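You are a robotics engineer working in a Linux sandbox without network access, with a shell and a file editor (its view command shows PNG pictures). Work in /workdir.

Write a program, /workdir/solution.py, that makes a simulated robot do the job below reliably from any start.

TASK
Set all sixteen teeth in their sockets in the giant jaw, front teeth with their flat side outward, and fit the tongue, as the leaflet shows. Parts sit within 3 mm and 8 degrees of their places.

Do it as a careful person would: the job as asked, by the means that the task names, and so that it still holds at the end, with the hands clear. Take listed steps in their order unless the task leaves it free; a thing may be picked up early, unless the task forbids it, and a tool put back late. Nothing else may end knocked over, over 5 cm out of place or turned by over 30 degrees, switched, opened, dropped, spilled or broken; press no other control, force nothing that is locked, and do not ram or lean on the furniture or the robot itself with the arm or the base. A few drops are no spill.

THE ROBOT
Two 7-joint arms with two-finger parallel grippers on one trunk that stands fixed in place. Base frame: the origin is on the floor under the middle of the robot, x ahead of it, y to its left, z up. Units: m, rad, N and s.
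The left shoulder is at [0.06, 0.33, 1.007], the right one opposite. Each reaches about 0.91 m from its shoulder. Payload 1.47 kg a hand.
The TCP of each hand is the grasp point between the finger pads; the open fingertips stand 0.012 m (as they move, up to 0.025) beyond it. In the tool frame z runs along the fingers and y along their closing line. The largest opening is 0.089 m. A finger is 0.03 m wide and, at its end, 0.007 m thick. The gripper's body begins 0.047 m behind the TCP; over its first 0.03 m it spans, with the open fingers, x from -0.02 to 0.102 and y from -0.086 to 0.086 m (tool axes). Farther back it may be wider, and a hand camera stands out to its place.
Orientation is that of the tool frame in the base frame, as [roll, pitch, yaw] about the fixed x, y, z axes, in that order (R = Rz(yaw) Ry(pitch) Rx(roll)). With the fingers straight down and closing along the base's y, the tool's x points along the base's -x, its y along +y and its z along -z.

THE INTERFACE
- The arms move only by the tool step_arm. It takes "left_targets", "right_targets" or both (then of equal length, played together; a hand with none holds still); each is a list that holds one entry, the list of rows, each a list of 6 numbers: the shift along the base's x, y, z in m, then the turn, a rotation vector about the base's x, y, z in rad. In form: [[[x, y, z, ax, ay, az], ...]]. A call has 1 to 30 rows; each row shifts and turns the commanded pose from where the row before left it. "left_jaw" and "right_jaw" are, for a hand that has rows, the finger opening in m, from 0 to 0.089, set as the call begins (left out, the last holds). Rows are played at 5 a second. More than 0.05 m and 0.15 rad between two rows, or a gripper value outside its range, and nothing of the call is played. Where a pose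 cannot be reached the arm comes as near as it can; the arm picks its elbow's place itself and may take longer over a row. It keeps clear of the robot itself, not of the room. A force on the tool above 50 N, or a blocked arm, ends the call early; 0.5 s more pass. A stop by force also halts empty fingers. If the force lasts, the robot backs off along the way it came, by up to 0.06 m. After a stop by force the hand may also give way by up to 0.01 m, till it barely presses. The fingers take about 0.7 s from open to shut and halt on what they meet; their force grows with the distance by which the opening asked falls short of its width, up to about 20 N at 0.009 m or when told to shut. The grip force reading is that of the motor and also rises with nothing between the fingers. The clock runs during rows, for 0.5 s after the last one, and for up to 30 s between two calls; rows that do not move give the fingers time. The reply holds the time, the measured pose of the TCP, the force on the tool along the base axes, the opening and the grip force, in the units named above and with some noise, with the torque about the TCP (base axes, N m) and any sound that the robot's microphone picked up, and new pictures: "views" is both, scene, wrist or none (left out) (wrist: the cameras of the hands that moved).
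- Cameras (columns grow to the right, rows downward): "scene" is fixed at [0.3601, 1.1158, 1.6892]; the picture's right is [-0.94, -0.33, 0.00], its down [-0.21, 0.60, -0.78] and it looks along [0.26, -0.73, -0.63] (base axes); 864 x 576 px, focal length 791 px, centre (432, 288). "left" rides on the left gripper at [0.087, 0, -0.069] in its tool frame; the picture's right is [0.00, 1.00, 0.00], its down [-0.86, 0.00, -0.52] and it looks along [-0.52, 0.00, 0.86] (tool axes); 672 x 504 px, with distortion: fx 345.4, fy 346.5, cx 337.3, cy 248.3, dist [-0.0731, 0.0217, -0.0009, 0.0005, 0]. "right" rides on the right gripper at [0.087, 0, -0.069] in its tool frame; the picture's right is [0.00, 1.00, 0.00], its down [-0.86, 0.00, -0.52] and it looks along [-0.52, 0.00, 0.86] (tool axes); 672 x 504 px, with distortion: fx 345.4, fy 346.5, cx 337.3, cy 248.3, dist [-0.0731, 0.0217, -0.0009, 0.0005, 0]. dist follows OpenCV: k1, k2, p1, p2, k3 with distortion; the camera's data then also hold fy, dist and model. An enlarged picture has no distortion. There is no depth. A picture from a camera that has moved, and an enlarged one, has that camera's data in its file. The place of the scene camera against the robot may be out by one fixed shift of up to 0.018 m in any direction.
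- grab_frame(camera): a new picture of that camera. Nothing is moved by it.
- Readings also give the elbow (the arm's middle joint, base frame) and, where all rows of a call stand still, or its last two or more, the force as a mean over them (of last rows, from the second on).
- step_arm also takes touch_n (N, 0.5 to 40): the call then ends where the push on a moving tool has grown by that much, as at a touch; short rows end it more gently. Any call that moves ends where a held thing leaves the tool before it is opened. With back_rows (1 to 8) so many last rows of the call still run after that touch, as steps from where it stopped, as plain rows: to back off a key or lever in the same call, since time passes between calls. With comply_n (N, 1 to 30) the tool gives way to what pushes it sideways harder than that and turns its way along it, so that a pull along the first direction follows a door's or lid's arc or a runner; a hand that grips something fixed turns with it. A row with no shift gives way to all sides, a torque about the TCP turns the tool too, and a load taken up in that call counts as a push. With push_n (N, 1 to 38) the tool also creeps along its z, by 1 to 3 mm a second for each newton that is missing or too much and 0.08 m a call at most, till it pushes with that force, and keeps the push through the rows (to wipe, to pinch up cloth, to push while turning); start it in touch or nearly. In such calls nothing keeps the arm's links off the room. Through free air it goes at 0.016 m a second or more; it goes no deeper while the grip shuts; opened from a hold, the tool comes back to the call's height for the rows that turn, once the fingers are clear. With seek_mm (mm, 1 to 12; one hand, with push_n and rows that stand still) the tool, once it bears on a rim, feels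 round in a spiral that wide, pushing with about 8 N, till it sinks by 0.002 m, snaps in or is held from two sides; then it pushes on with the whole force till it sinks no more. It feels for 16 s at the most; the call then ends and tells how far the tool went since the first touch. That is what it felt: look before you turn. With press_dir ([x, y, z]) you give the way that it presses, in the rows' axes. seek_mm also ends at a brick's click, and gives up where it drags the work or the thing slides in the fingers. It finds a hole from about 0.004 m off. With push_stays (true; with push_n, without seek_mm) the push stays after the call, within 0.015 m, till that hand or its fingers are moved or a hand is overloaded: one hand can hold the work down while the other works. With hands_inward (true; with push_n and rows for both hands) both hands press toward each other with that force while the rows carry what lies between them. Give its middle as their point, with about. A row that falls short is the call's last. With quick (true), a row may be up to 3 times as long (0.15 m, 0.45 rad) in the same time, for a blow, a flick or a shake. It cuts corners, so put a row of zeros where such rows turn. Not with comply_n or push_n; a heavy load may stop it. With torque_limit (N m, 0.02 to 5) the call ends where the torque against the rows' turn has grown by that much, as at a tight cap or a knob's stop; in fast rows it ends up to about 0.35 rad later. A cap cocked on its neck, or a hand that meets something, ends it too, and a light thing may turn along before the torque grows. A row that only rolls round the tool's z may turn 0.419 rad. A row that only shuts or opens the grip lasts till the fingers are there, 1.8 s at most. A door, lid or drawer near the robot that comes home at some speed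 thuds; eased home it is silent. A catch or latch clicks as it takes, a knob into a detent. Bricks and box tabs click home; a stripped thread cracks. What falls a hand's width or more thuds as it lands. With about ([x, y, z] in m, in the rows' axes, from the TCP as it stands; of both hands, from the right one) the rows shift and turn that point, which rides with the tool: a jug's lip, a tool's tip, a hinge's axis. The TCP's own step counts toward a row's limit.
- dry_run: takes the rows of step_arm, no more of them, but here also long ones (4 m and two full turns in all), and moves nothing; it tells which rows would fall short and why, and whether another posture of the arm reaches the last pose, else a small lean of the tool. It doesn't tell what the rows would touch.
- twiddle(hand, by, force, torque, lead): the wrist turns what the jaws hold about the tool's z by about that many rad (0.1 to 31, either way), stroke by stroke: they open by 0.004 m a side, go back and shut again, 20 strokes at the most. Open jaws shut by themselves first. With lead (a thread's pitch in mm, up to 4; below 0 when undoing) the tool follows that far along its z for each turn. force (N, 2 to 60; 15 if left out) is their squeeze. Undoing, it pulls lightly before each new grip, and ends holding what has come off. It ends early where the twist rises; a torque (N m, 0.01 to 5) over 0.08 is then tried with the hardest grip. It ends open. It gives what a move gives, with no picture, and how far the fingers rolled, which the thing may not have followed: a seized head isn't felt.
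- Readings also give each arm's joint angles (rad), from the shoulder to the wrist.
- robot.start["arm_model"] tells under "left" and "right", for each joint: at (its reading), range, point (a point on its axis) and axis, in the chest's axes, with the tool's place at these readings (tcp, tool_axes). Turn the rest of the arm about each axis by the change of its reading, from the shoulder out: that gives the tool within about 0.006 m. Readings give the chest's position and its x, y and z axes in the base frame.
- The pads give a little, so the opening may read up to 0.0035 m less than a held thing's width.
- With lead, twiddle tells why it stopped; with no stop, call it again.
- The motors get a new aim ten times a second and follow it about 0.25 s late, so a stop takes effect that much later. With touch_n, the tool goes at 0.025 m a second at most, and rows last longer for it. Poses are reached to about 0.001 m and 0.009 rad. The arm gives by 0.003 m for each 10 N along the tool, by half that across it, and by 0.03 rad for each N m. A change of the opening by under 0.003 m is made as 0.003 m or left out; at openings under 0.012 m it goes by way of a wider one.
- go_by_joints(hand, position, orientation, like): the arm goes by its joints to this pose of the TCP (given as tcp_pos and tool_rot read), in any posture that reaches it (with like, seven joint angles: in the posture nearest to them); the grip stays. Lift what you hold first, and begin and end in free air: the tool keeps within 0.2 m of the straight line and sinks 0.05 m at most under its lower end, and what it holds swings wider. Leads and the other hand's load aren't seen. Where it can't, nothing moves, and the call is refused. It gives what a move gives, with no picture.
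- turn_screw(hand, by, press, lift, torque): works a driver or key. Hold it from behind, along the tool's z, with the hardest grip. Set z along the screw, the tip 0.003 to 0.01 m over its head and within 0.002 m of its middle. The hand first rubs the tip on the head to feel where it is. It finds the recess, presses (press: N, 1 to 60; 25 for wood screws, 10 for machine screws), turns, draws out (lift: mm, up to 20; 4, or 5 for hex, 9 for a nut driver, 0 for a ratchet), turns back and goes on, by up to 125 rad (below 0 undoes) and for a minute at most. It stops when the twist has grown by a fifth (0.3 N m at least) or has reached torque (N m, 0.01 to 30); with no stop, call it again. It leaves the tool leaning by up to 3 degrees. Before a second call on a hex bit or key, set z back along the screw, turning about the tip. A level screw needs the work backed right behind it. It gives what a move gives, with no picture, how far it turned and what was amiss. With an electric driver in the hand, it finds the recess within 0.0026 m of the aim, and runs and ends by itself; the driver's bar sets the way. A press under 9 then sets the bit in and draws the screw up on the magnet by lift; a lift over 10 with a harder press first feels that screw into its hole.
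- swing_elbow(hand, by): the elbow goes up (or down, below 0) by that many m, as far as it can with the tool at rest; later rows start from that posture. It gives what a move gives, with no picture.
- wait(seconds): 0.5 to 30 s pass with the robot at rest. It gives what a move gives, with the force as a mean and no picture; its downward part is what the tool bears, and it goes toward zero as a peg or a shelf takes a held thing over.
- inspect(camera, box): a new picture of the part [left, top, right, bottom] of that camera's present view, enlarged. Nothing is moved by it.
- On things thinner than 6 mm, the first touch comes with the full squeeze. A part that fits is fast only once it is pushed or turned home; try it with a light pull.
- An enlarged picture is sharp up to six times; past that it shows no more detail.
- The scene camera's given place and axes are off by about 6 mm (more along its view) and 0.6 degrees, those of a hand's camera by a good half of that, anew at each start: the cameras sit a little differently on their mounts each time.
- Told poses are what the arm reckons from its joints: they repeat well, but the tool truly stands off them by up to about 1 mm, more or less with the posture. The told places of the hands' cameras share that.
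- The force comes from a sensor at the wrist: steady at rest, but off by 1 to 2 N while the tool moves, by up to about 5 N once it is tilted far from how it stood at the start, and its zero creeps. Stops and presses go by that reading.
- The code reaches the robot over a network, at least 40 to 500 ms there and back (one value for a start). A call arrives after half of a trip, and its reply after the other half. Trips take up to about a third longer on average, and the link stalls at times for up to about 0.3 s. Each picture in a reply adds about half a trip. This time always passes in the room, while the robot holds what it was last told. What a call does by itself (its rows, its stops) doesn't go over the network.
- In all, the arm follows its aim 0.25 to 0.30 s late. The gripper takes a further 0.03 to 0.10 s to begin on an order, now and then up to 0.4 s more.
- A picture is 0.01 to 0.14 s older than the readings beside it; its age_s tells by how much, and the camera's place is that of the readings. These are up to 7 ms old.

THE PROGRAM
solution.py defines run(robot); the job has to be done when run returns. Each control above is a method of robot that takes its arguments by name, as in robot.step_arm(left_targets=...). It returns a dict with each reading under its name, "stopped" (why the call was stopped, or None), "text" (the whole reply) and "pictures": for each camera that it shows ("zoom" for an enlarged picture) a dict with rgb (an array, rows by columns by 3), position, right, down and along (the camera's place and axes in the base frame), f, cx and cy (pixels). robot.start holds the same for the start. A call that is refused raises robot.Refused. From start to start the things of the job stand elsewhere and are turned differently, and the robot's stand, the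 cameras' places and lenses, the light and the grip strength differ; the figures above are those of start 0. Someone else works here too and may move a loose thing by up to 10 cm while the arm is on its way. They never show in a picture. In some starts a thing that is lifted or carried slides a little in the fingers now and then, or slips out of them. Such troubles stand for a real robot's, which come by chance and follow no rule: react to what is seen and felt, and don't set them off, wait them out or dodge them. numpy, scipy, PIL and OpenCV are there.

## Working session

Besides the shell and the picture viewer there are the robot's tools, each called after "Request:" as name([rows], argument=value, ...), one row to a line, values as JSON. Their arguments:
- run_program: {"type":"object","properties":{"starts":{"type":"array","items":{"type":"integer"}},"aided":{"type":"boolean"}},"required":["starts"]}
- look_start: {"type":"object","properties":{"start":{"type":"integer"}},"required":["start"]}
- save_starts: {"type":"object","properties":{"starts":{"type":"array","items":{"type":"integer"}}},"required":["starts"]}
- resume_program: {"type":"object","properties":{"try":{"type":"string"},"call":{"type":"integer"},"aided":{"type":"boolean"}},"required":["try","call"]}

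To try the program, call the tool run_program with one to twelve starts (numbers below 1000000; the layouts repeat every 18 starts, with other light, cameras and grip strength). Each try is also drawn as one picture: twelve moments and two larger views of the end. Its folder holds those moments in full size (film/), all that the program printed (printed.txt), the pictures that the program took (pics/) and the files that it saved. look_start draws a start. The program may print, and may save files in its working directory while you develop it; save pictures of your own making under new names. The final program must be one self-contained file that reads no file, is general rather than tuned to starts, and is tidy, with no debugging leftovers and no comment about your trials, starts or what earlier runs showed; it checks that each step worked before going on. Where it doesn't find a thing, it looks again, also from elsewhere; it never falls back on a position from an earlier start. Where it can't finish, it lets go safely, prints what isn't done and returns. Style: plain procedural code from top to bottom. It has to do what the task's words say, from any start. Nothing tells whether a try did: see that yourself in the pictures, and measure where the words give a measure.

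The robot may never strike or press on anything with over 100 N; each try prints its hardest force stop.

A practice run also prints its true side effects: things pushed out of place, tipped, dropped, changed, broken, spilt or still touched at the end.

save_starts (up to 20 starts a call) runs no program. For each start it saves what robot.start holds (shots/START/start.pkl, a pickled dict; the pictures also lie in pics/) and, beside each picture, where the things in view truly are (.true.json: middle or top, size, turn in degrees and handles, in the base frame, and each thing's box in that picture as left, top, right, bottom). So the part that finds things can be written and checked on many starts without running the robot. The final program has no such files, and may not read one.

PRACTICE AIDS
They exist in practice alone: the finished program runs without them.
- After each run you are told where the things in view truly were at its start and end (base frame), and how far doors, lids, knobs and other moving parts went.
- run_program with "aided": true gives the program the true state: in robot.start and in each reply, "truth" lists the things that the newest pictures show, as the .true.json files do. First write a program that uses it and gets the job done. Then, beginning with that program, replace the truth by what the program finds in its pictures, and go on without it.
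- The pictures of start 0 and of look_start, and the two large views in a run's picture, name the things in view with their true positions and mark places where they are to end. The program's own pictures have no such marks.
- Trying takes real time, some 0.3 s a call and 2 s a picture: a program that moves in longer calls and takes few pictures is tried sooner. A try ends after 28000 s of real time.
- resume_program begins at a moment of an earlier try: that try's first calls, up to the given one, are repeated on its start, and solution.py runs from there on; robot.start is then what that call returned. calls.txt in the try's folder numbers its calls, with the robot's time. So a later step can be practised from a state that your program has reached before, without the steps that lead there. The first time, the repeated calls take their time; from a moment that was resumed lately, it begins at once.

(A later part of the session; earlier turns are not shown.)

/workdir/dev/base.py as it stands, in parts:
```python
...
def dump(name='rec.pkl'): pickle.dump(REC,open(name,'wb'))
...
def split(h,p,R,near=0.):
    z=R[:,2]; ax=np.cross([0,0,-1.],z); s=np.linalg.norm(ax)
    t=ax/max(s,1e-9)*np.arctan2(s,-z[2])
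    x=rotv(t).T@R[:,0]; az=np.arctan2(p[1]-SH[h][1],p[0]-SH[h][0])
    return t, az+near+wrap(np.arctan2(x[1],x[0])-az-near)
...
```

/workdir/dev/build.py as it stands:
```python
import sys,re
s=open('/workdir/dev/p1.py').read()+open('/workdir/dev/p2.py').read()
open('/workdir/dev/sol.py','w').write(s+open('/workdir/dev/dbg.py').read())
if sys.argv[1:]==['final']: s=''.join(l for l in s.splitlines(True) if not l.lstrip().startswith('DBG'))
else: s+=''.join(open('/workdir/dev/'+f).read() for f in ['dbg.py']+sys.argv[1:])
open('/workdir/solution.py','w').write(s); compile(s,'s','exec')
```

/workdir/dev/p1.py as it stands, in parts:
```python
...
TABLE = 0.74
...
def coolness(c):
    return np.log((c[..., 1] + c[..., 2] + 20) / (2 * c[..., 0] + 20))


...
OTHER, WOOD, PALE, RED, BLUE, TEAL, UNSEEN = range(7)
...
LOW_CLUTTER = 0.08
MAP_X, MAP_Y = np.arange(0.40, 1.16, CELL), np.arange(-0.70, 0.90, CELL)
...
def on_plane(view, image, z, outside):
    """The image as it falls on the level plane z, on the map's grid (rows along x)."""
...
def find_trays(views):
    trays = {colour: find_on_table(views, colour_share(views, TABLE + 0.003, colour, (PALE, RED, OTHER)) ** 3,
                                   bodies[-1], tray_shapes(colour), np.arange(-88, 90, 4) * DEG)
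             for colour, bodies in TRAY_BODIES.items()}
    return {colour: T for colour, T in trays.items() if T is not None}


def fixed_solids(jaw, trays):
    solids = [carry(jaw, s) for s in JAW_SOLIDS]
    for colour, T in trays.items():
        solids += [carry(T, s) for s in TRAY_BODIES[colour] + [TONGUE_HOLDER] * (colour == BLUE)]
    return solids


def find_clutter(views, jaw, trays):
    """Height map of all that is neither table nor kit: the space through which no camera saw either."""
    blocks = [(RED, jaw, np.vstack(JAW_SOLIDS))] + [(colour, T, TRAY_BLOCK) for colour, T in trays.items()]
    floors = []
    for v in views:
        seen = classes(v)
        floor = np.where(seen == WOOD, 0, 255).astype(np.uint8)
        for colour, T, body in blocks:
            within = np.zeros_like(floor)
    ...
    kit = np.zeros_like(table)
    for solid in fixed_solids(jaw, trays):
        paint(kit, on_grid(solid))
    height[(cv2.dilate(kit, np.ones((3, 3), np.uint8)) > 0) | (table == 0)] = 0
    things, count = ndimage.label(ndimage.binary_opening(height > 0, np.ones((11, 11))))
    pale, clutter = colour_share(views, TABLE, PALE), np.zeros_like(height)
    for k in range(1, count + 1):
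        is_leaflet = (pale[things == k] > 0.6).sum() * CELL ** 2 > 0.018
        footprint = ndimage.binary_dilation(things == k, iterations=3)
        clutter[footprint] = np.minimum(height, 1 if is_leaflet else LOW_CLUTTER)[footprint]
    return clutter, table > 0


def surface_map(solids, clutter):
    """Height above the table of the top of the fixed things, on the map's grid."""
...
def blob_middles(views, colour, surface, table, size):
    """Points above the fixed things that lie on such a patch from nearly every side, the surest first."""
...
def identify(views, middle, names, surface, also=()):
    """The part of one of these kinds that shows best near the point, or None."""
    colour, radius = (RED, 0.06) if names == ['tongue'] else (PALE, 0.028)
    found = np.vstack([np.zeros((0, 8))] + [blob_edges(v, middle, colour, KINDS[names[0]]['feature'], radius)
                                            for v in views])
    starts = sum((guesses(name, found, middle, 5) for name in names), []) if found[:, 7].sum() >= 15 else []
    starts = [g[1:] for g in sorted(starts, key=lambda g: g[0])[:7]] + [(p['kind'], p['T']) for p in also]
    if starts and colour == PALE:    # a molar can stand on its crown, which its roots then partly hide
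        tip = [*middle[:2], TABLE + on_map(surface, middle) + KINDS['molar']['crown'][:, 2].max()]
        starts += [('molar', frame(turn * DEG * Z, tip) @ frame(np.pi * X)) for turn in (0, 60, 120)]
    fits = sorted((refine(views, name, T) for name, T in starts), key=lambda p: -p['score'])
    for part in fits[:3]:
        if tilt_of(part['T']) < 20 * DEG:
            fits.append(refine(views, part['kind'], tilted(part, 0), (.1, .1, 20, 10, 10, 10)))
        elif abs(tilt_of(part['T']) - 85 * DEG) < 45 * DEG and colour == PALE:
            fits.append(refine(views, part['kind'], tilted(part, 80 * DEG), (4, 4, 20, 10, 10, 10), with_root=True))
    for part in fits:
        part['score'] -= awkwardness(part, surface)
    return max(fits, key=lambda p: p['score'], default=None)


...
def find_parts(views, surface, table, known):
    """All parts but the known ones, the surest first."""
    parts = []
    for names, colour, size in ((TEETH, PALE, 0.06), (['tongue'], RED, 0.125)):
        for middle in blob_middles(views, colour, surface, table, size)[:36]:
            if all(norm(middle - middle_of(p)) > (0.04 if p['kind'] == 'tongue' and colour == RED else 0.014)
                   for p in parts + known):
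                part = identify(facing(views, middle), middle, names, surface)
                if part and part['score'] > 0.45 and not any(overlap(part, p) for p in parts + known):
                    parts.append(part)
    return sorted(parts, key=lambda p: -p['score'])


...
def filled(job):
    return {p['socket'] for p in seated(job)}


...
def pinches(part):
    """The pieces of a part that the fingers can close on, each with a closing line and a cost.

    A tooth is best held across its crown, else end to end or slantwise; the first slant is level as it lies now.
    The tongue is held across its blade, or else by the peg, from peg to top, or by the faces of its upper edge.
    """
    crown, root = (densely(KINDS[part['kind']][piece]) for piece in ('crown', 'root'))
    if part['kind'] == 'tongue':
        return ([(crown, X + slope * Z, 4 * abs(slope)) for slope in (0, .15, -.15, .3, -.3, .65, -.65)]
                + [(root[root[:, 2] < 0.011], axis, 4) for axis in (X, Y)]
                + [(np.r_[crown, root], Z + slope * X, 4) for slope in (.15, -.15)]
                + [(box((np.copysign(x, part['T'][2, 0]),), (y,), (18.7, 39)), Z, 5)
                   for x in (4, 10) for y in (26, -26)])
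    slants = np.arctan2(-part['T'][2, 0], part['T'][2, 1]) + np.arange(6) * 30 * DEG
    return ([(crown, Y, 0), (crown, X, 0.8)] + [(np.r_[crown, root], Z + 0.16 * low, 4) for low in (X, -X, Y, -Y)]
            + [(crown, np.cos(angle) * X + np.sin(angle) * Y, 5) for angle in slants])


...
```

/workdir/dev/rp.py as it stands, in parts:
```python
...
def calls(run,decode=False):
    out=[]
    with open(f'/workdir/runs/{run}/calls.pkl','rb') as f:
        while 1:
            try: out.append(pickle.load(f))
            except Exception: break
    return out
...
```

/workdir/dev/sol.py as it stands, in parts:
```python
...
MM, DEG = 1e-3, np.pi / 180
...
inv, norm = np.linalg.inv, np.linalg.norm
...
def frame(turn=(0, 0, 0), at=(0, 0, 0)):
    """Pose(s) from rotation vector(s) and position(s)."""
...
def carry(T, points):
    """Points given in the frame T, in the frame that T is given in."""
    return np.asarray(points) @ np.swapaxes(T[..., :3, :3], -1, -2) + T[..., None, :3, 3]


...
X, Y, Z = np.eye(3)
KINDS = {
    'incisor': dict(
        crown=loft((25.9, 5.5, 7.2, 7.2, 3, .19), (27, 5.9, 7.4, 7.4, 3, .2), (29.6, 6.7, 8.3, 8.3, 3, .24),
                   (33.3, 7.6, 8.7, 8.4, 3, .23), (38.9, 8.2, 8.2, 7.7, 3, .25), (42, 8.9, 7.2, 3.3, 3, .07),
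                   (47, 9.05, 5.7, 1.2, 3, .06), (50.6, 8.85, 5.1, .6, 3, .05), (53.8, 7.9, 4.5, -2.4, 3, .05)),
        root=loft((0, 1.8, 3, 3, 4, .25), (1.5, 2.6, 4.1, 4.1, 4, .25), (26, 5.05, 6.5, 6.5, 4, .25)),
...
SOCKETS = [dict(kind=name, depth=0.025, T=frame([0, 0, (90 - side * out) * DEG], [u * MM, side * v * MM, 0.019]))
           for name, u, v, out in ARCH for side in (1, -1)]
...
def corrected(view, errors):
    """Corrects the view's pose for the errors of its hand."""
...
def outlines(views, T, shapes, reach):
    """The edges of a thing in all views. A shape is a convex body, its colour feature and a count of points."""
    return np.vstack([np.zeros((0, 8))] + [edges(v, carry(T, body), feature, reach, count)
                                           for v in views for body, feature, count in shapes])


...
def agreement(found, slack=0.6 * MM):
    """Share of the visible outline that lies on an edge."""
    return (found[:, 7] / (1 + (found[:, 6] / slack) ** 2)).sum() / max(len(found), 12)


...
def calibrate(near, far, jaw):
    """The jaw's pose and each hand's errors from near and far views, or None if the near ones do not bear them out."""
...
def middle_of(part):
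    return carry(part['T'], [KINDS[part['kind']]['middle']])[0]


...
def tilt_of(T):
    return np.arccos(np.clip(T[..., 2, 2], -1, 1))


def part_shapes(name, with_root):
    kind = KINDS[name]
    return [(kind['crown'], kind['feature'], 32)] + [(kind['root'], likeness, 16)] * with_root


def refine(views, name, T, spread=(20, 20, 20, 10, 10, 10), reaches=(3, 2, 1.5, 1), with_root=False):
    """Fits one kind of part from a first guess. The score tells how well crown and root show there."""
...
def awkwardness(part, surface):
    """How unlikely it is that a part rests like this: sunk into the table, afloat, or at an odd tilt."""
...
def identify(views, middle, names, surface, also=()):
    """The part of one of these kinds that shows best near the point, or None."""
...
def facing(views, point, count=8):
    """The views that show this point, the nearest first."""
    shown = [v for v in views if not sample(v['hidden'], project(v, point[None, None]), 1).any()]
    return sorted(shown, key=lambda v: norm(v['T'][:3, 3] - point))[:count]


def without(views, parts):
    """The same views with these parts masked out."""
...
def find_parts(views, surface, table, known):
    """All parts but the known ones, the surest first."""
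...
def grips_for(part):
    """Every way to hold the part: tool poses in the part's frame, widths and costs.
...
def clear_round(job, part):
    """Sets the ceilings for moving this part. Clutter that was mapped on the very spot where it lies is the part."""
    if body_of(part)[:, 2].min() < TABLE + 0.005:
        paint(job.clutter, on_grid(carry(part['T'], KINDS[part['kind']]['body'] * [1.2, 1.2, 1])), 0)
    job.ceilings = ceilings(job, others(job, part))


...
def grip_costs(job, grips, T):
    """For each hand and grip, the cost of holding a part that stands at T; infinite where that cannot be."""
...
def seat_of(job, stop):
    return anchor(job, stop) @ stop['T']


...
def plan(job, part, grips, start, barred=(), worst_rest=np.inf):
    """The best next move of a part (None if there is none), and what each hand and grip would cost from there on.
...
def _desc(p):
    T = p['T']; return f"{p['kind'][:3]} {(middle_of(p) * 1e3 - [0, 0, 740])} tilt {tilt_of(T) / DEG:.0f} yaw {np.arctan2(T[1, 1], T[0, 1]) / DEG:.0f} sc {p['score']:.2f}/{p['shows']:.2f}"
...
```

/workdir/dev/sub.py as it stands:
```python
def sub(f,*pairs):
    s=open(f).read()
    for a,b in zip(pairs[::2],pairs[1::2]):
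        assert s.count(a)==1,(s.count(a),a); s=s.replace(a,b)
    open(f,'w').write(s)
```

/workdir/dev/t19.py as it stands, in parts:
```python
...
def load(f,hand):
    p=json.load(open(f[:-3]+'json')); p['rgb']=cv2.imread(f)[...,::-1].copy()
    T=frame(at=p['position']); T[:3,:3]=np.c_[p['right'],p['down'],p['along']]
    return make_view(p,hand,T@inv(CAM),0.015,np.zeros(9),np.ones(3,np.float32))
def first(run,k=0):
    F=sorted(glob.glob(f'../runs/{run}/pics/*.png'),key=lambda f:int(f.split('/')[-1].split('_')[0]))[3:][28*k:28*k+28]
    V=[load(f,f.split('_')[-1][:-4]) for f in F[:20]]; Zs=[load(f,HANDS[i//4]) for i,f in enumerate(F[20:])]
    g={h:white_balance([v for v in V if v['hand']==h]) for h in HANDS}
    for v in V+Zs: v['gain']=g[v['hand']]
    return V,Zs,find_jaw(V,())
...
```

```bash
cd /workdir/dev && cat > t39.py <<'E'
from t19 import *
import pickle,time,copy
np.set_printoptions(precision=1,suppress=True,linewidth=200)
job,S=pickle.load(open('job126.pkl','rb'))
def show(job,part):
    clear_round(job,part); G=grips_for(part); c=grip_costs(job,G,part['T'])+G['cost']
    best,onward=plan(job,part,G,c)
    if 'stop' not in best: return print('none')
    g,stop=best['grip'],best['stop']; k=abs(G['T']-g).sum((1,2)).argmin()
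    print(best['hand'],'pinch',k//2400,'across',(-1,-.5,0,.5,1)[k//5%5],'inset',(3,4.5,6,8,12)[k%5],'lean %.0f>%.0f'%tuple((np.pi-tilt_of(X@g))/DEG for X in (part['T'],seat_of(job,stop))),'cost %.1f'%best['cost'],stop['on'],'tilt %.0f'%(tilt_of(seat_of(job,stop))/DEG),seat_of(job,stop)[:3,3]*1e3)
show(job,job.parts[16])
J=pickle.load(open('jobs2.pkl','rb'))
for run,job in J.items():
    job=copy.deepcopy(job); t=[p for p in job.parts if p['kind']=='tongue']
    job.parts=[dict(kind=s['kind'],T=job.jaw@s['T'],socket=i,score=1,shows=1) for i,s in enumerate(SOCKETS[:16])]+t
    print(run,sol._desc(t[0]),end=' '); show(job,t[0])
E
python t39.py; cat t26.py | head -30; cd ..; for r in runs/032_*; do python - $r <<'E'
import sys
L=[l.split() for l in open(sys.argv[1]+'/calls.txt')]
ab={'go_by_joints':'J','step_arm':'s','grab_frame':'g','inspect':'i','wait':'w'}
s=''.join(ab.get(l[3],'?') for l in L)
import re
s=s.replace('sgg'*10,'[SWEEP]').replace('sisisi','L').replace('sissssgissssis','P')
print(sys.argv[1],s)
E
done
```

```text
left pinch 2 across 0 inset 8 lean 18>18 cost 1.9 jaw tilt 0 [749.9 122.4 758. ]
026_start100 ton [780.5 384.7  35. ] tilt 0 yaw -90 sc 0.71/0.66 left pinch 2 across 0 inset 8 lean 18>18 cost 2.0 jaw tilt 0 [753.3 124.6 758.1]
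026_start101 ton [779.  384.2  34.8] tilt 176 yaw -90 sc 0.72/0.69 left pinch 2 across 0 inset 8 lean 46>60 cost 20.8 table tilt 76 [604.  252.8 778. ]
026_start102 ton [780.4 383.7  34.4] tilt 0 yaw -91 sc 0.68/0.63 left pinch 2 across 0 inset 8 lean 18>18 cost 2.0 jaw tilt 0 [765.9 128.9 758. ]
026_start103 ton [781.  384.3  34.6] tilt 0 yaw -90 sc 0.74/0.68 left pinch 2 across 0 inset 8 lean 18>18 cost 2.1 jaw tilt 0 [766.7 129.5 758. ]
026_start104 ton [766.1 274.9  34.9] tilt 0 yaw -94 sc 0.66/0.61 left pinch 2 across 0 inset 8 lean 18>18 cost 1.9 jaw tilt 0 [728.1  21.5 758. ]
027_start105 ton [785.5 284.4  35. ] tilt 0 yaw -88 sc 0.74/0.69 left pinch 2 across 0 inset 8 lean 18>18 cost 3.3 jaw tilt 0 [766.1  30.9 758.1]
027_start106 ton [778.5 334.1  34.5] tilt 0 yaw -89 sc 0.70/0.65 left pinch 2 across 0 inset 8 lean 18>18 cost 2.4 jaw tilt 0 [764.6  79.1 757.9]
027_start107 ton [780.3 283.6  34.9] tilt 0 yaw -90 sc 0.72/0.68 left pinch 2 across 0 inset 8 lean 18>18 cost 2.7 jaw tilt 0 [747.9  26.5 758. ]
027_start108 ton [779.9 385.7  34.4] tilt 0 yaw -90 sc 0.75/0.69 left pinch 2 across 0 inset 8 lean 18>18 cost 1.9 jaw tilt 0 [750.4 123.8 758. ]
027_start109 ton [778.  484.1  34. ] tilt 0 yaw -90 sc 0.74/0.67 left pinch 2 across 0 inset 8 lean 18>18 cost 2.0 jaw tilt 0 [764.2 229.4 757.9]
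027_start110 ton [780.4 383.6  34.8] tilt 0 yaw -90 sc 0.76/0.70 left pinch 2 across 0 inset 8 lean 18>18 cost 2.1 jaw tilt 0 [766.6 129.  758. ]
028_start111 ton [788.7 497.4  34.5] tilt 0 yaw -67 sc 0.74/0.69 left pinch 4 across 1 inset 8 lean 19>19 cost 4.4 jaw tilt 0 [765.7 179.8 758. ]
028_start112 ton [784.2 433.4  34.4] tilt 0 yaw -90 sc 0.74/0.68 left pinch 2 across 0 inset 8 lean 18>18 cost 2.1 jaw tilt 0 [766.3 180.5 757.9]
028_start113 ton [780.7 383.9  34.1] tilt 0 yaw -90 sc 0.71/0.66 left pinch 2 across 0 inset 8 lean 18>18 cost 2.0 jaw tilt 0 [743.7 121.  758. ]
028_start114 ton [788.5 281.   34.4] tilt 0 yaw -89 sc 0.71/0.67 left pinch 2 across 0 inset 8 lean 18>18 cost 3.3 jaw tilt 0 [765.3  30.  758. ]
028_start115 ton [779.5 335.   34.4] tilt 2 yaw -89 sc 0.74/0.73 left pinch 2 across 0 inset 8 lean 20>18 cost 2.3 jaw tilt 0 [759.2  73.6 758. ]
028_start116 ton [751.1 382.9  34.4] tilt 0 yaw -93 sc 0.74/0.68 left pinch 0 across 0 inset 12 lean 23>22 cost 1.2 jaw tilt 0 [766.3 131.  758. ]
# states from the first sweep of the unaided runs, for planner trials
from t19 import *
import pickle
J={}
for d in sorted(glob.glob('../runs/027_*')+glob.glob('../runs/028_*')+glob.glob('../runs/026_start10[0-4]')):
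    run=d.split('/')[-1]
    V,Zs,jaw=first(run); jaw,errors=calibrate(Zs,jaw)
    for v in V: corrected(v,errors[v['hand']])
    job=SimpleNamespace(jaw=jaw,failures=[],stale=False,now={'time':0})
    job.trays=find_trays(V); job.clutter,job.table=find_clutter(V,jaw,job.trays); job.surface=surface_map(fixed_solids(jaw,job.trays),job.clutter)
    job.parts=[]
    for _ in range(2):
        if sum(p['score']>0.6 for p in job.parts)<17: job.parts+=find_parts(without(V,job.parts),job.surface,job.table,job.parts)
    job.parts=sorted(job.parts,key=lambda p:-p['score'])[:17]
    print(run,len(job.trays),''.join(sorted(p['kind'][0] for p in job.parts)),[(middle_of(p)*1e3).round().tolist() for p in job.parts if p['kind']=='tongue'],flush=True); J[run]=job
pickle.dump(J,open('jobs2.pkl','wb'))
runs/032_start123 JJ[SWEEP]JJsiJsisJsiJsiJJsiJsisJsiJsiJLJPJJLJPJLJPJJLJPJLJPJJLJsissssgisssssJLJPJLJPJJLJPJJLJPJJLJsissssgisssssJLJPJJLJPJLJPJJLJPJJLJPJJLJPJLJPJJLJPJsiJsisJsiJsiJJsiJsisJsiJsiJ
runs/032_start124 JJ[SWEEP]JJsiJsisJsiJsiJJsiJsisJsiJsiJJLJJLJPJLJPJJLJPJLJsissssgisssssJLJPJJLJPJJLJPJJLJJPJLJPJJLJPJJLJPJJLJJPJLJPJLJPJJLJPJLJPJJLJPJLJPJsiJsisJsiJsiJJsiJsisJsiJsiJ
runs/032_start125 JJ[SWEEP]JJsiJsisJsiJsiJJsiJsisJsiJsiJJLJLJPJJLJPJJLJPJJLJPJLJPJJLJPJLJPJJLJPJJLJPJJLJPJJLJPJLJPJJLJPJLJPJLJPJJLJsissssisssssJLJsissssgsgissssJsJ[SWEEP]JJLJPJLJPJsiJsisJsiJsiJJsiJsisJsiJsiJ
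runs/032_start126 JJ[SWEEP]JJsiJsisJsiJsiJJsiJsisJsiJsiJJLJLJPJJLJPJLJPJJLJPJJLJPJJLJPJLJPJJLJJPJLJPJJLJPJJLJPJJLJJPJLJPJJLJPJLJsissssgisssssJLJJPJLJsisJLJLJJ[SWEEP]JJLJLJJ[SWEEP]JJLJLJLJJ[SWEEP]JJLJLJLJsissssisssssJLJLJJ[SWEEP]JJLJLJLJsisssssisssssJLJJ[SWEEP]JJLJJLJJPJsiJsisJsiJsiJJsiJsisJsiJsiJJLJJ[SWEEP]JJLJLJJ[SWEEP]JJLJLJLJsiJsisJsiJsiJJsiJsisJsiJsiJJLJJ[SWEEP]JJ[SWEEP]JJLJLJLJsiJsisJsiJsiJJsiJsisJsiJsiJ
runs/032_start127 JJ[SWEEP]JJsiJsisJsiJsiJJsiJsisJsiJsiJJLJJLJJPJLJPJLJPJLJPJJLJJPJLJPJLJPJLJPJLJPJLJsssJsJ[SWEEP]JJLJLJsssJsJ[SWEEP]JJLJLJJsssssJJ[SWEEP]JJLJLJJsissssisssssJLJsissssgisssssJJLJPJLJPJLJPJJLJJPJLJPJJLJsissssgisssssJLJJPJJLJJPJLJPJsiJsisJsiJsiJJsiJsisJsiJsiJ
runs/032_start128 JJ[SWEEP]JJsiJsisJsiJsiJJsiJsisJsiJsiJJLJPJJLJPJLJJPJLJLJsissssgisssssJLJPJJLJPJJLJPJLJPJJLJJPJLJPJJLJPJJLJPJLJPJJLJJPJLJPJJLJPJLJPJJLJPJLJLJsiJsisJsiJsiJJsiJsisJsiJsiJ
```

```bash
cd /workdir/dev && cat > t40.py <<'E'
from t19 import *
import pickle,time,copy
np.set_printoptions(precision=1,suppress=True,linewidth=200)
run='032_start126'
V,Zs,jaw0=first(run)
jaw,e=calibrate(Zs,V,jaw0)
g={v['hand']:v['gain'] for v in V}
def L(n,hand=None):
    f=glob.glob(f'../runs/{run}/pics/{n:03d}_*.png')[0]; h=hand or f.split('_')[-1][:-4]
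    v=load(f,h); v['gain']=g[h]; return corrected(v,e[h])
job,S=pickle.load(open('job126.pkl','rb'))
t=job.parts[16]
def both(W,p):
    for flip in (0,1):
        m=frame(at=KINDS['tongue']['middle']); T=p['T']@m@frame(flip*np.pi*Y)@inv(m)
        q=refine(W,'tongue',T); root=outlines(W,q['T'],[part_shapes('tongue',True)[1]],1.5*MM); root=root[carry(inv(q['T']),root[:,:3])[:,2]<0.8*0.019]
        print('  ',sol._desc(q),'root %.2f'%agreement(root,MM),'awk %.3f'%awkwardness(q,job.surface))
W=[L(n,'left') for n in (659,661,664)]
p=identify(W,middle_of(t),['tongue'],job.surface,[t]); print(sol._desc(p)); both(W,p)
N=sorted(int(f.split('/')[-1].split('_')[0]) for f in glob.glob(f'../runs/{run}/pics/*.png'))
S=[L(n) for n in N if 612<=n<=641]
P=find_parts(without(S,job.parts[:15]),job.surface,job.table,job.parts[:15]); t=[p for p in P if p['kind']=='tongue'][0]; print('sweep',sol._desc(t)); both(facing(S,middle_of(t)),t)
p=identify(W,middle_of(t),['tongue'],job.surface,[t]); print(sol._desc(p))
S=[L(n) for n in N if 696<=n<=724]
P=find_parts(without(S,job.parts[:15]),job.surface,job.table,job.parts[:15]); t=[p for p in P if p['kind']=='tongue'][0]; print('sweep',sol._desc(t)); both(facing(S,middle_of(t)),t)
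for ns in ((728,730,732),(743,745,747)):
    W=[L(n,'left') for n in ns]
    p=identify(W,middle_of(t),['tongue'],job.surface,[t]); print(sol._desc(p)); both(W,p)
E
python t40.py
```

```text
ton [779.7 384.6  34. ] tilt 177 yaw -90 sc 0.87/0.87
   ton [779.7 384.6  34. ] tilt 177 yaw -90 sc 0.90/0.87 root 0.16 awk 0.032
   ton [779.7 384.7  34.2] tilt 2 yaw -90 sc 0.89/0.85 root 0.18 awk 0.042
sweep ton [779.3 384.6  34.1] tilt 0 yaw -90 sc 0.75/0.69
   ton [779.5 384.6  33.5] tilt 2 yaw -89 sc 0.75/0.71 root 0.24 awk 0.044
   ton [779.5 384.6  33.7] tilt 178 yaw -90 sc 0.75/0.70 root 0.25 awk 0.033
ton [779.7 384.6  34. ] tilt 177 yaw -90 sc 0.87/0.87
sweep ton [573.  212.   10.6] tilt 176 yaw -174 sc 0.93/0.82
   ton [573.  212.   10.5] tilt 177 yaw -174 sc 0.95/0.82 root 0.67 awk 0.029
   ton [572.8 212.   10.8] tilt 5 yaw -173 sc 0.93/0.82 root 0.54 awk 0.298
ton [572.8 212.   10.7] tilt 176 yaw -174 sc 0.89/0.83
   ton [572.8 212.1  10.6] tilt 176 yaw -174 sc 0.91/0.83 root 0.42 awk 0.025
   ton [572.9 212.1  10.6] tilt 4 yaw -173 sc 0.87/0.83 root 0.17 awk 0.279
ton [572.9 211.8  10.6] tilt 176 yaw -174 sc 0.90/0.84
   ton [572.9 211.8  10.5] tilt 176 yaw -174 sc 0.91/0.83 root 0.40 awk 0.022
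   ton [573.  211.8  10.5] tilt 5 yaw -173 sc 0.88/0.83 root 0.26 awk 0.283
```

```bash
cd /workdir/dev && cat inj_res.py; cat inj_move.py; grep -n "DBG" p1.py p2.py; sed -n 455,520p ../runs/032_start126/calls.txt | tr '\n' ';'; nproc; free -g
```

```text
# ---- test: go on from the saved state of 028_start111
def assemble(job):
    old = pickle.load(open('/workdir/dev/jobs.pkl', 'rb'))['028_start111']
    for k in ('jaw', 'errors', 'gains', 'trays', 'clutter', 'table', 'surface', 'parts'): setattr(job, k, getattr(old, k))
    job.stale = False; job.sweeps = 2
    fit_all(job, 'tongue')
    return True
_run2 = run
class Fresh:
    def __init__(self, r):
        self.r = r; self.Refused = r.Refused
        a, b = r.grab_frame(camera='left'), r.grab_frame(camera='right')
        self.start = {**r.start, **a, **b, 'pictures': {**a['pictures'], **b['pictures']}}
    def __getattr__(self, n): return getattr(self.r, n)
def run(robot): _run2(Fresh(robot))


# ---- test: the jaw or a tray is not where it is believed to be
_pick, _lower = pick, lower; _R = [None]; _n = [0]
def _shifted(job, what):
    r = _R[0]; d = r.choice([0.006, 0.012, 0.02, 0.035, 0.06]); a = r.uniform(-0.6, 0.6) + np.pi * r.integers(2)
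    T = job.jaw if what == 'jaw' else job.trays[what]
    M = frame([0, 0, r.uniform(-5, 5) * DEG], T[:3, 3] + [d * np.cos(a), d * np.sin(a), 0]) @ frame(at=-T[:3, 3])
    DBG('SHIFT', what, (M @ T - T)[:2, 3] * 1e3, '%.0f' % (turn_of(M)[2] / DEG))
    return M
def pick(job, part, *a):
    if _R[0] is None: _R[0] = np.random.default_rng(int(job.robot.start['pictures']['left']['rgb'].sum()) % 100000)
    _n[0] += 1
    if _n[0] in (1, 7, 14): set_jaw(job, _shifted(job, 'jaw') @ job.jaw)
    if _n[0] in (4, 12): part['T'] = _shifted(job, 'jaw')[:, :] @ part['T']; DBG('(part)')
    return _pick(job, part, *a)
def lower(job, hand, part, stop):
    if _n[0] == 10 and stop['on'] == 'jaw': set_jaw(job, _shifted(job, 'jaw') @ job.jaw); DBG('(late)')
    return _lower(job, hand, part, stop)
p1.py:442:    DBG('calibrated', [round(float(np.sqrt((g ** 2).mean())) / MM, 1) if len(g) else None for g in gaps], (total / np.r_[np.tile(np.repeat([DEG, MM, MM], 3), 2), [1] * 6])[:18])
p1.py:1039:                    DBG('push option', round(heading / DEG), n, '%.1f %.1f' % (cost.min(), after))
p2.py:54:            DBG('stopped', job.now['stopped'])
p2.py:56:    DBG_move(job, ways)
p2.py:92:        DBG_fly(job, hand, T, posture(hand, T))
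p2.py:94:        DBG('REFUSED')
p2.py:191:        DBG_part('look', found, part)
p2.py:237:    DBG_survey(job)
p2.py:249:    DBG('sits', part['socket'], shift * 1e3, turn_of(inv(seat) @ T) / DEG, '%.2f' % agreement(found), len(found))
p2.py:257:    DBG('check jaw %.2f' % agreement(found, MM))
p2.py:278:    DBG('FAIL at', tool[:3, 3])
p2.py:291:    DBG_part('pre', seen, part)
p2.py:307:        DBG('gripped %.1f of %.1f' % (opening(job, hand) / MM, width / MM), job.now[hand + '_wrist_force'])
p2.py:322:    DBG('PUSH', hand, begin[:3, 3] * 1e3, (end - begin)[:3, 3] * 1e3, 'lean %.0f' % (180 - tilt_of(begin) / DEG))
p2.py:343:    DBG_grip(job, hand, part, (agreement(_), T))
p2.py:359:    DBG('seat', stop['on'], (T @ stop['T'] - seat_of(job, stop))[:3, 3] * 1e3, '%.2f' % agreement(found, MM), len(found))
p2.py:395:        DBG('lowered, short %.1f' % (short / MM), job.now[hand + '_wrist_force'])
p2.py:433:    DBG('SET DOWN')
p2.py:453:    DBG_plan(job, part, best)
p2.py:464:        DBG('LOST')
p2.py:507:    DBG_job(job)
p2.py:517:            DBG('TROUBLE', __import__('traceback').format_exc())
455 725.5 s step_arm;456 725.9 s inspect;457 727.8 s go_by_joints;458 729.7 s go_by_joints;459 730.8 s step_arm;460 731.1 s grab_frame;461 731.4 s grab_frame;462 733.3 s step_arm;463 733.5 s grab_frame;464 733.9 s grab_frame;465 735.8 s step_arm;466 736.0 s grab_frame;467 736.3 s grab_frame;468 738.3 s step_arm;469 738.6 s grab_frame;470 739.0 s grab_frame;471 741.0 s step_arm;472 741.3 s grab_frame;473 741.7 s grab_frame;474 743.9 s step_arm;475 744.1 s grab_frame;476 744.5 s grab_frame;477 746.6 s step_arm;478 746.8 s grab_frame;479 747.2 s grab_frame;480 749.2 s step_arm;481 749.5 s grab_frame;482 749.9 s grab_frame;483 751.9 s step_arm;484 752.1 s grab_frame;485 752.5 s grab_frame;486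 754.5 s step_arm;487 754.8 s grab_frame;488 755.1 s grab_frame;489 760.5 s go_by_joints;490 761.9 s go_by_joints;491 763.0 s step_arm;492 763.2 s inspect;493 765.3 s step_arm;494 765.6 s inspect;495 767.9 s step_arm;496 768.1 s inspect;497 769.4 s go_by_joints;498 770.5 s step_arm;499 770.8 s inspect;500 772.8 s step_arm;501 773.1 s inspect;502 775.0 s step_arm;503 775.2 s inspect;504 787.8 s go_by_joints;505 789.8 s go_by_joints;506 791.0 s step_arm;507 791.2 s grab_frame;508 791.6 s grab_frame;509 793.6 s step_arm;510 793.9 s grab_frame;511 794.2 s grab_frame;512 796.2 s step_arm;513 796.5 s grab_frame;514 796.9 s grab_frame;515 798.9 s step_arm;516 799.1 s grab_frame;517 799.5 s grab_frame;518 801.4 s step_arm;519 801.6 s grab_frame;520 802.0 s grab_frame;2
               total        used        free      shared  buff/cache   available
Mem:               3           0           3           0           0           3
Swap:              0           0           0
```

```bash
cd /workdir/dev && cp p1.py p1_v8.py && cp p2.py p2_v8.py && cp ../solution.py final_032.py && python - <<'E'
from sub import sub
sub('p1.py',
'''def find_clutter(views, jaw, trays):''',
'''def top_of(views, patch):
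    """How high a low thing on this patch of the map may be. The views agree best at the level of a flat top."""
    levels, discord = np.arange(0.03, LOW_CLUTTER, 0.005), []
    tints = [np.where(v['hidden'], np.nan, coolness(v['rgb'] * v['gain'])) for v in views]
    for z in levels:
        seen = np.ma.masked_invalid([on_plane(v, tint, TABLE + z, np.nan)[patch] for v, tint in zip(views, tints)])
        discord.append(seen.std(0)[seen.count(0) >= 4].filled().sum())
    best = np.argmin(discord)
    return levels[best] + 0.005 if discord[best] < 0.7 * min(discord[0], discord[-1]) else LOW_CLUTTER


def find_clutter(views, jaw, trays):''',
'''        footprint = ndimage.binary_dilation(things == k, iterations=3)
        clutter[footprint] = np.minimum(height, 1 if is_leaflet else LOW_CLUTTER)[footprint]
''',
'''        top = 1 if is_leaflet else top_of(views, ndimage.binary_erosion(things == k, iterations=3))
        footprint = ndimage.binary_dilation(things == k, iterations=3)
        clutter[footprint] = np.minimum(height, top)[footprint]
''',
'''    for part in fits:
        part['score'] -= awkwardness(part, surface)
''',
'''    if colour == RED:    # the tongue cannot lie on the narrow mounts that take its peg
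        surface = ndimage.grey_opening(surface, 11)
    for part in fits:
        part['score'] -= awkwardness(part, surface)
''',
'''    A tooth is best held across its crown, else end to end or slantwise; the first slant is level as it lies now.
''',
'''    A tooth is best held across its crown, else end to end or slantwise; the first slant is level as it lies now.
    Where the crown cannot be reached, it is taken by the root.
''',
'''    return ([(crown, Y, 0), (crown, X, 0.8)] + [(np.r_[crown, root], Z + 0.16 * low, 4) for low in (X, -X, Y, -Y)]
            + [(crown, np.cos(angle) * X + np.sin(angle) * Y, 5) for angle in slants])
''',
'''    across = [(Y, 0), (X, 0.8)] + [(np.cos(angle) * X + np.sin(angle) * Y, 5) for angle in slants]
    return ([(crown, axis, cost) for axis, cost in across]
            + [(np.r_[crown, root], Z + 0.16 * low, 4) for low in (X, -X, Y, -Y)]
            + [(root[root[:, 2] < 0.014], axis, cost + 15) for axis, cost in across])
''')
E
python build.py final; cat > t41.py <<'E'
from t19 import *
import pickle,time
np.set_printoptions(precision=1,suppress=True,linewidth=220)
J={}
_t=sol.top_of
def spy(views,patch):
    t=time.time(); r=_t(views,patch); c=np.argwhere(patch).mean(0).astype(int) if patch.any() else (0,0)
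    print('(%.2f %.2f) %.0f'%(MAP_X[c[0]],MAP_Y[c[1]],r*1e3),end='  '); return r
sol.top_of=spy
for d in sorted(glob.glob('../runs/027_*')+glob.glob('../runs/028_*')+glob.glob('../runs/030_*')+glob.glob('../runs/032_*'))[int(sys.argv[1])::2]:
    run=d.split('/')[-1]; print(run,end=' ')
    V,Zs,jaw=first(run); jaw,errors=calibrate(Zs,V,jaw)
    for v in V: corrected(v,errors[v['hand']])
    job=SimpleNamespace(jaw=jaw,failures=[],stale=False,now={'time':0},errors=errors,gains={v['hand']:v['gain'] for v in V})
    job.trays=find_trays(V); t=time.time(); job.clutter,job.table=find_clutter(V,jaw,job.trays); t=time.time()-t; job.surface=surface_map(fixed_solids(jaw,job.trays),job.clutter)
    job.parts=[]
    for _ in range(2):
        if sum(p['score']>0.6 for p in job.parts)<17: job.parts+=find_parts(without(V,job.parts),job.surface,job.table,job.parts)
    job.parts=sorted(job.parts,key=lambda p:-p['score'])[:17]
    print('%.0fs'%t,''.join(sorted(p['kind'][0] for p in job.parts)),[sol._desc(p) for p in job.parts if p['kind']=='tongue'],flush=True); J[run]=job
pickle.dump(J,open('jobs3_%s.pkl'%sys.argv[1],'wb'))
E
(python t41.py 0 > o1.txt 2>&1 & python t41.py 1 > o2.txt 2>&1; wait); cat o1.txt o2.txt
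```

```text
027_start105 (0.68 0.53) 60  (0.70 -0.43) 80  (1.02 0.52) 80  1s cciiiimmmmmmppppt ['ton [785.8 284.7  35. ] tilt 0 yaw -88 sc 0.77/0.71']
027_start107 (0.68 0.53) 60  (0.69 -0.44) 80  (1.03 0.52) 80  1s cciiiiimmmmmmpppp []
027_start109 (0.68 0.75) 60  (0.69 -0.23) 80  (1.01 0.72) 80  (1.13 -0.13) 80  1s cciiiimmmmmmppppt ['ton [778.1 484.1  34.5] tilt 0 yaw -90 sc 0.77/0.71']
028_start111 (0.68 0.69) 60  (0.70 -0.28) 80  (1.02 0.66) 80  1s cciiiiimmmmmmpppp []
028_start113 (0.68 0.64) 60  (0.70 -0.33) 80  (1.04 0.61) 80  (1.13 0.36) 80  1s cciiiiimmmmmmpppp []
028_start115 (0.68 0.58) 60  (0.69 -0.38) 80  (1.02 0.58) 80  1s cciiiiimmmmmmpppp []
030_start117 (0.68 0.53) 60  (0.69 -0.43) 80  (1.03 0.52) 80  1s cciiiiimmmmmmpppp []
030_start119 (0.69 0.64) 60  (0.70 -0.33) 80  (1.03 0.61) 80  (1.13 -0.12) 80  1s cciiiiimmmmmmpppp []
030_start121 (0.68 0.64) 60  (0.70 -0.33) 80  (1.03 0.62) 80  (1.13 -0.14) 80  1s cciiiimmmmmmppppt ['ton [779.  385.9  34.6] tilt 1 yaw -90 sc 0.75/0.72']
032_start123 (0.68 0.53) 60  (0.69 -0.43) 80  (1.03 0.52) 80  1s cciiiiimmmmmmpppp []
032_start125 (0.68 0.53) 60  (0.69 -0.43) 80  (1.03 0.52) 80  1s cciiiiimmmmmmpppp []
032_start127 (0.68 0.75) 60  (0.70 -0.23) 80  (1.01 0.72) 80  (1.12 -0.13) 80  1s cciiiiimmmmmmpppp []
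027_start106 (0.68 0.58) 60  (0.69 -0.38) 80  (1.04 0.56) 80  1s cciiiiimmmmmmpppp []
027_start108 (0.69 0.64) 60  (0.69 -0.33) 80  (1.04 0.61) 80  (1.12 -0.13) 80  1s cciiiimmmmmmppppt ['ton [779.8 385.9  34.6] tilt 0 yaw -90 sc 0.77/0.72']
027_start110 (0.68 0.64) 60  (0.70 -0.33) 80  (1.03 0.61) 80  (1.14 -0.13) 80  1s cciiiiimmmmmmpppp []
028_start112 (0.68 0.69) 60  (0.70 -0.28) 80  (1.02 0.67) 80  (1.13 0.36) 80  1s cciiiiimmmmmmpppp []
028_start114 (0.68 0.53) 60  (0.69 -0.43) 80  (1.03 0.52) 80  1s cciiiiimmmmmmpppp []
028_start116 (0.68 0.64) 60  (0.70 -0.33) 80  (1.04 0.61) 80  1s cciiiimmmmmmppppt ['ton [750.7 382.9  34.5] tilt 0 yaw -92 sc 0.77/0.72']
030_start118 (0.68 0.64) 60  (0.69 -0.33) 80  (1.02 0.61) 80  (1.13 -0.13) 80  1s cciiiiimmmmmmpppp []
030_start120 (0.68 0.64) 60  (0.70 -0.33) 80  (1.03 0.61) 80  1s cciiiiimmmmmmpppp []
030_start122 (0.68 0.53) 60  (0.69 -0.43) 80  (1.03 0.52) 80  1s cciiiiimmmmmmpppp []
032_start124 (0.68 0.58) 60  (0.69 -0.38) 80  (1.04 0.56) 80  1s cciiiiimmmmmmpppp []
032_start126 (0.68 0.64) 60  (0.69 -0.33) 80  (1.03 0.61) 80  (1.13 -0.13) 80  1s cciiiimmmmmmppppt ['ton [779.1 384.   34.5] tilt 1 yaw -90 sc 0.76/0.73']
032_start128 (0.68 0.64) 60  (0.69 -0.33) 80  (1.04 0.62) 80  (1.12 -0.12) 80  1s cciiiiimmmmmmpppp []
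```

```bash
cd /workdir/dev && cat > t42.py <<'E'
from t19 import *
import pickle,time
np.set_printoptions(precision=1,suppress=True,linewidth=220)
run=sys.argv[1]
V,Zs,jaw=first(run); jaw,errors=calibrate(Zs,V,jaw)
for v in V: corrected(v,errors[v['hand']])
job=SimpleNamespace(jaw=jaw); job.trays=find_trays(V); job.clutter,job.table=find_clutter(V,jaw,job.trays); job.surface=surface_map(fixed_solids(jaw,job.trays),job.clutter)
_a=sol.awkwardness
def spy(p,s):
    r=_a(p,s)
    if p['kind']=='tongue': print('   ',sol._desc(p),'awk %.2f'%r)
    return r
sol.awkwardness=spy
P=[]
for _ in range(2):
    if sum(p['score']>0.6 for p in P)<17:
        N=find_parts(without(V,P),job.surface,job.table,P); P+=N
        print('round',[sol._desc(p) for p in N if p['kind']=='tongue' or p['score']<0.7],''.join(sorted(p['kind'][0] for p in N)))
E
python t42.py 032_start123
```

```text
    ton [786.2 283.2  34.4] tilt 178 yaw -87 sc 0.74/0.69 awk 0.23
    ton [786.1 283.3  34.4] tilt 2 yaw -87 sc 0.74/0.69 awk 0.04
    ton [786.6 285.4  34. ] tilt 2 yaw 89 sc 0.59/0.54 awk 0.03
    ton [786.7 285.5  34. ] tilt 179 yaw 89 sc 0.56/0.53 awk 0.24
    ton [786.8 285.   31.3] tilt 41 yaw -95 sc 0.41/0.35 awk 0.02
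    ton [786.  283.6  34.7] tilt 0 yaw -88 sc 0.72/0.67 awk 0.00
    ton [786.7 285.5  33.8] tilt 0 yaw 88 sc 0.59/0.54 awk 0.00
round ['ton [786.  283.6  34.7] tilt 0 yaw -88 sc 0.72/0.67', 'inc [606.4 521.4  64.1] tilt 81 yaw 20 sc 0.66/0.59', 'inc [606.3 549.7  50.8] tilt 148 yaw 104 sc 0.61/0.64'] cciiiiiiimmmmmmppppt
```

```bash
cd /workdir/dev && python - <<'E'
from sub import sub
sub('p1.py',
'''    """All parts but the known ones, the surest first."""
    parts = []
''',
'''    """All parts but the known ones, the surest first. Clutter is left out, for the print on it can pass for teeth."""
    parts = []
''',
'''blob_middles(views, colour, surface, table, size)[:36]''',
'''blob_middles(views, colour, surface, table & (surface < 0.05), size)[:36]''')
E
python build.py final; (python t41.py 0 > o1.txt 2>&1 & python t41.py 1 > o2.txt 2>&1; wait); cat o1.txt o2.txt | sed 's/([^)]*) [0-9]*  //g'
```

```text
027_start105 1s cciiiimmmmmmppppt ['ton [785.8 284.7  35. ] tilt 0 yaw -88 sc 0.77/0.71']
027_start107 1s cciiiimmmmmmppppt ['ton [780.3 283.7  35.1] tilt 0 yaw -90 sc 0.74/0.70']
027_start109 1s cciiiimmmmmmppppt ['ton [778.1 484.1  34.5] tilt 0 yaw -90 sc 0.77/0.71']
028_start111 1s cciiiimmmmmmppppt ['ton [788.8 497.5  34.5] tilt 0 yaw -67 sc 0.77/0.71']
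028_start113 1s cciiiimmmmmmppppt ['ton [780.5 384.2  34.4] tilt 0 yaw -90 sc 0.75/0.70']
028_start115 1s cciiiimmmmmmppppt ['ton [779.5 335.1  34.9] tilt 0 yaw -90 sc 0.75/0.72']
030_start117 1s cciiiimmmmmmppppt ['ton [779.4 284.1  34.8] tilt 0 yaw -90 sc 0.74/0.69']
030_start119 1s cciiiimmmmmmppppt ['ton [779.8 385.8  34.6] tilt 0 yaw -90 sc 0.74/0.68']
030_start121 1s cciiiimmmmmmppppt ['ton [779.  385.9  34.6] tilt 1 yaw -90 sc 0.75/0.72']
032_start123 1s cciiiimmmmmmppppt ['ton [786.  283.6  34.7] tilt 0 yaw -88 sc 0.72/0.67']
032_start125 1s cciiiimmmmmmppppt ['ton [778.8 285.   35. ] tilt 0 yaw -90 sc 0.75/0.71']
032_start127 1s cciiiimmmmmmppppt ['ton [780.1 484.8  34.6] tilt 0 yaw -90 sc 0.78/0.72']
027_start106 1s cciiiimmmmmmppppt ['ton [778.5 333.9  34.7] tilt 0 yaw -90 sc 0.75/0.70']
027_start108 1s cciiiimmmmmmppppt ['ton [779.8 385.9  34.6] tilt 0 yaw -90 sc 0.77/0.72']
027_start110 1s cciiiimmmmmmppppt ['ton [780.5 383.8  34.6] tilt 0 yaw -90 sc 0.76/0.70']
028_start112 1s cciiiimmmmmmppppt ['ton [784.  433.2  34.4] tilt 0 yaw -90 sc 0.76/0.70']
028_start114 1s cciiiimmmmmmppppt ['ton [788.3 281.   35. ] tilt 0 yaw -89 sc 0.75/0.70']
028_start116 1s cciiiimmmmmmppppt ['ton [750.7 382.9  34.5] tilt 0 yaw -92 sc 0.77/0.72']
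030_start118 1s cciiiimmmmmmppppt ['ton [778.5 385.3  34.7] tilt 0 yaw -90 sc 0.74/0.69']
030_start120 1s cciiiimmmmmmppppt ['ton [779.8 384.9  34.7] tilt 2 yaw -89 sc 0.75/0.72']
030_start122 1s cciiiimmmmmmppppt ['ton [766.4 276.3  35. ] tilt 0 yaw -92 sc 0.72/0.67']
032_start124 1s cciiiimmmmmmppppt ['ton [778.7 334.9  34.4] tilt 2 yaw -89 sc 0.73/0.72']
032_start126 1s cciiiimmmmmmppppt ['ton [779.1 384.   34.5] tilt 1 yaw -90 sc 0.76/0.73']
032_start128 1s cciiiimmmmmmppppt ['ton [779.2 385.3  34.6] tilt 0 yaw -90 sc 0.73/0.67']
```

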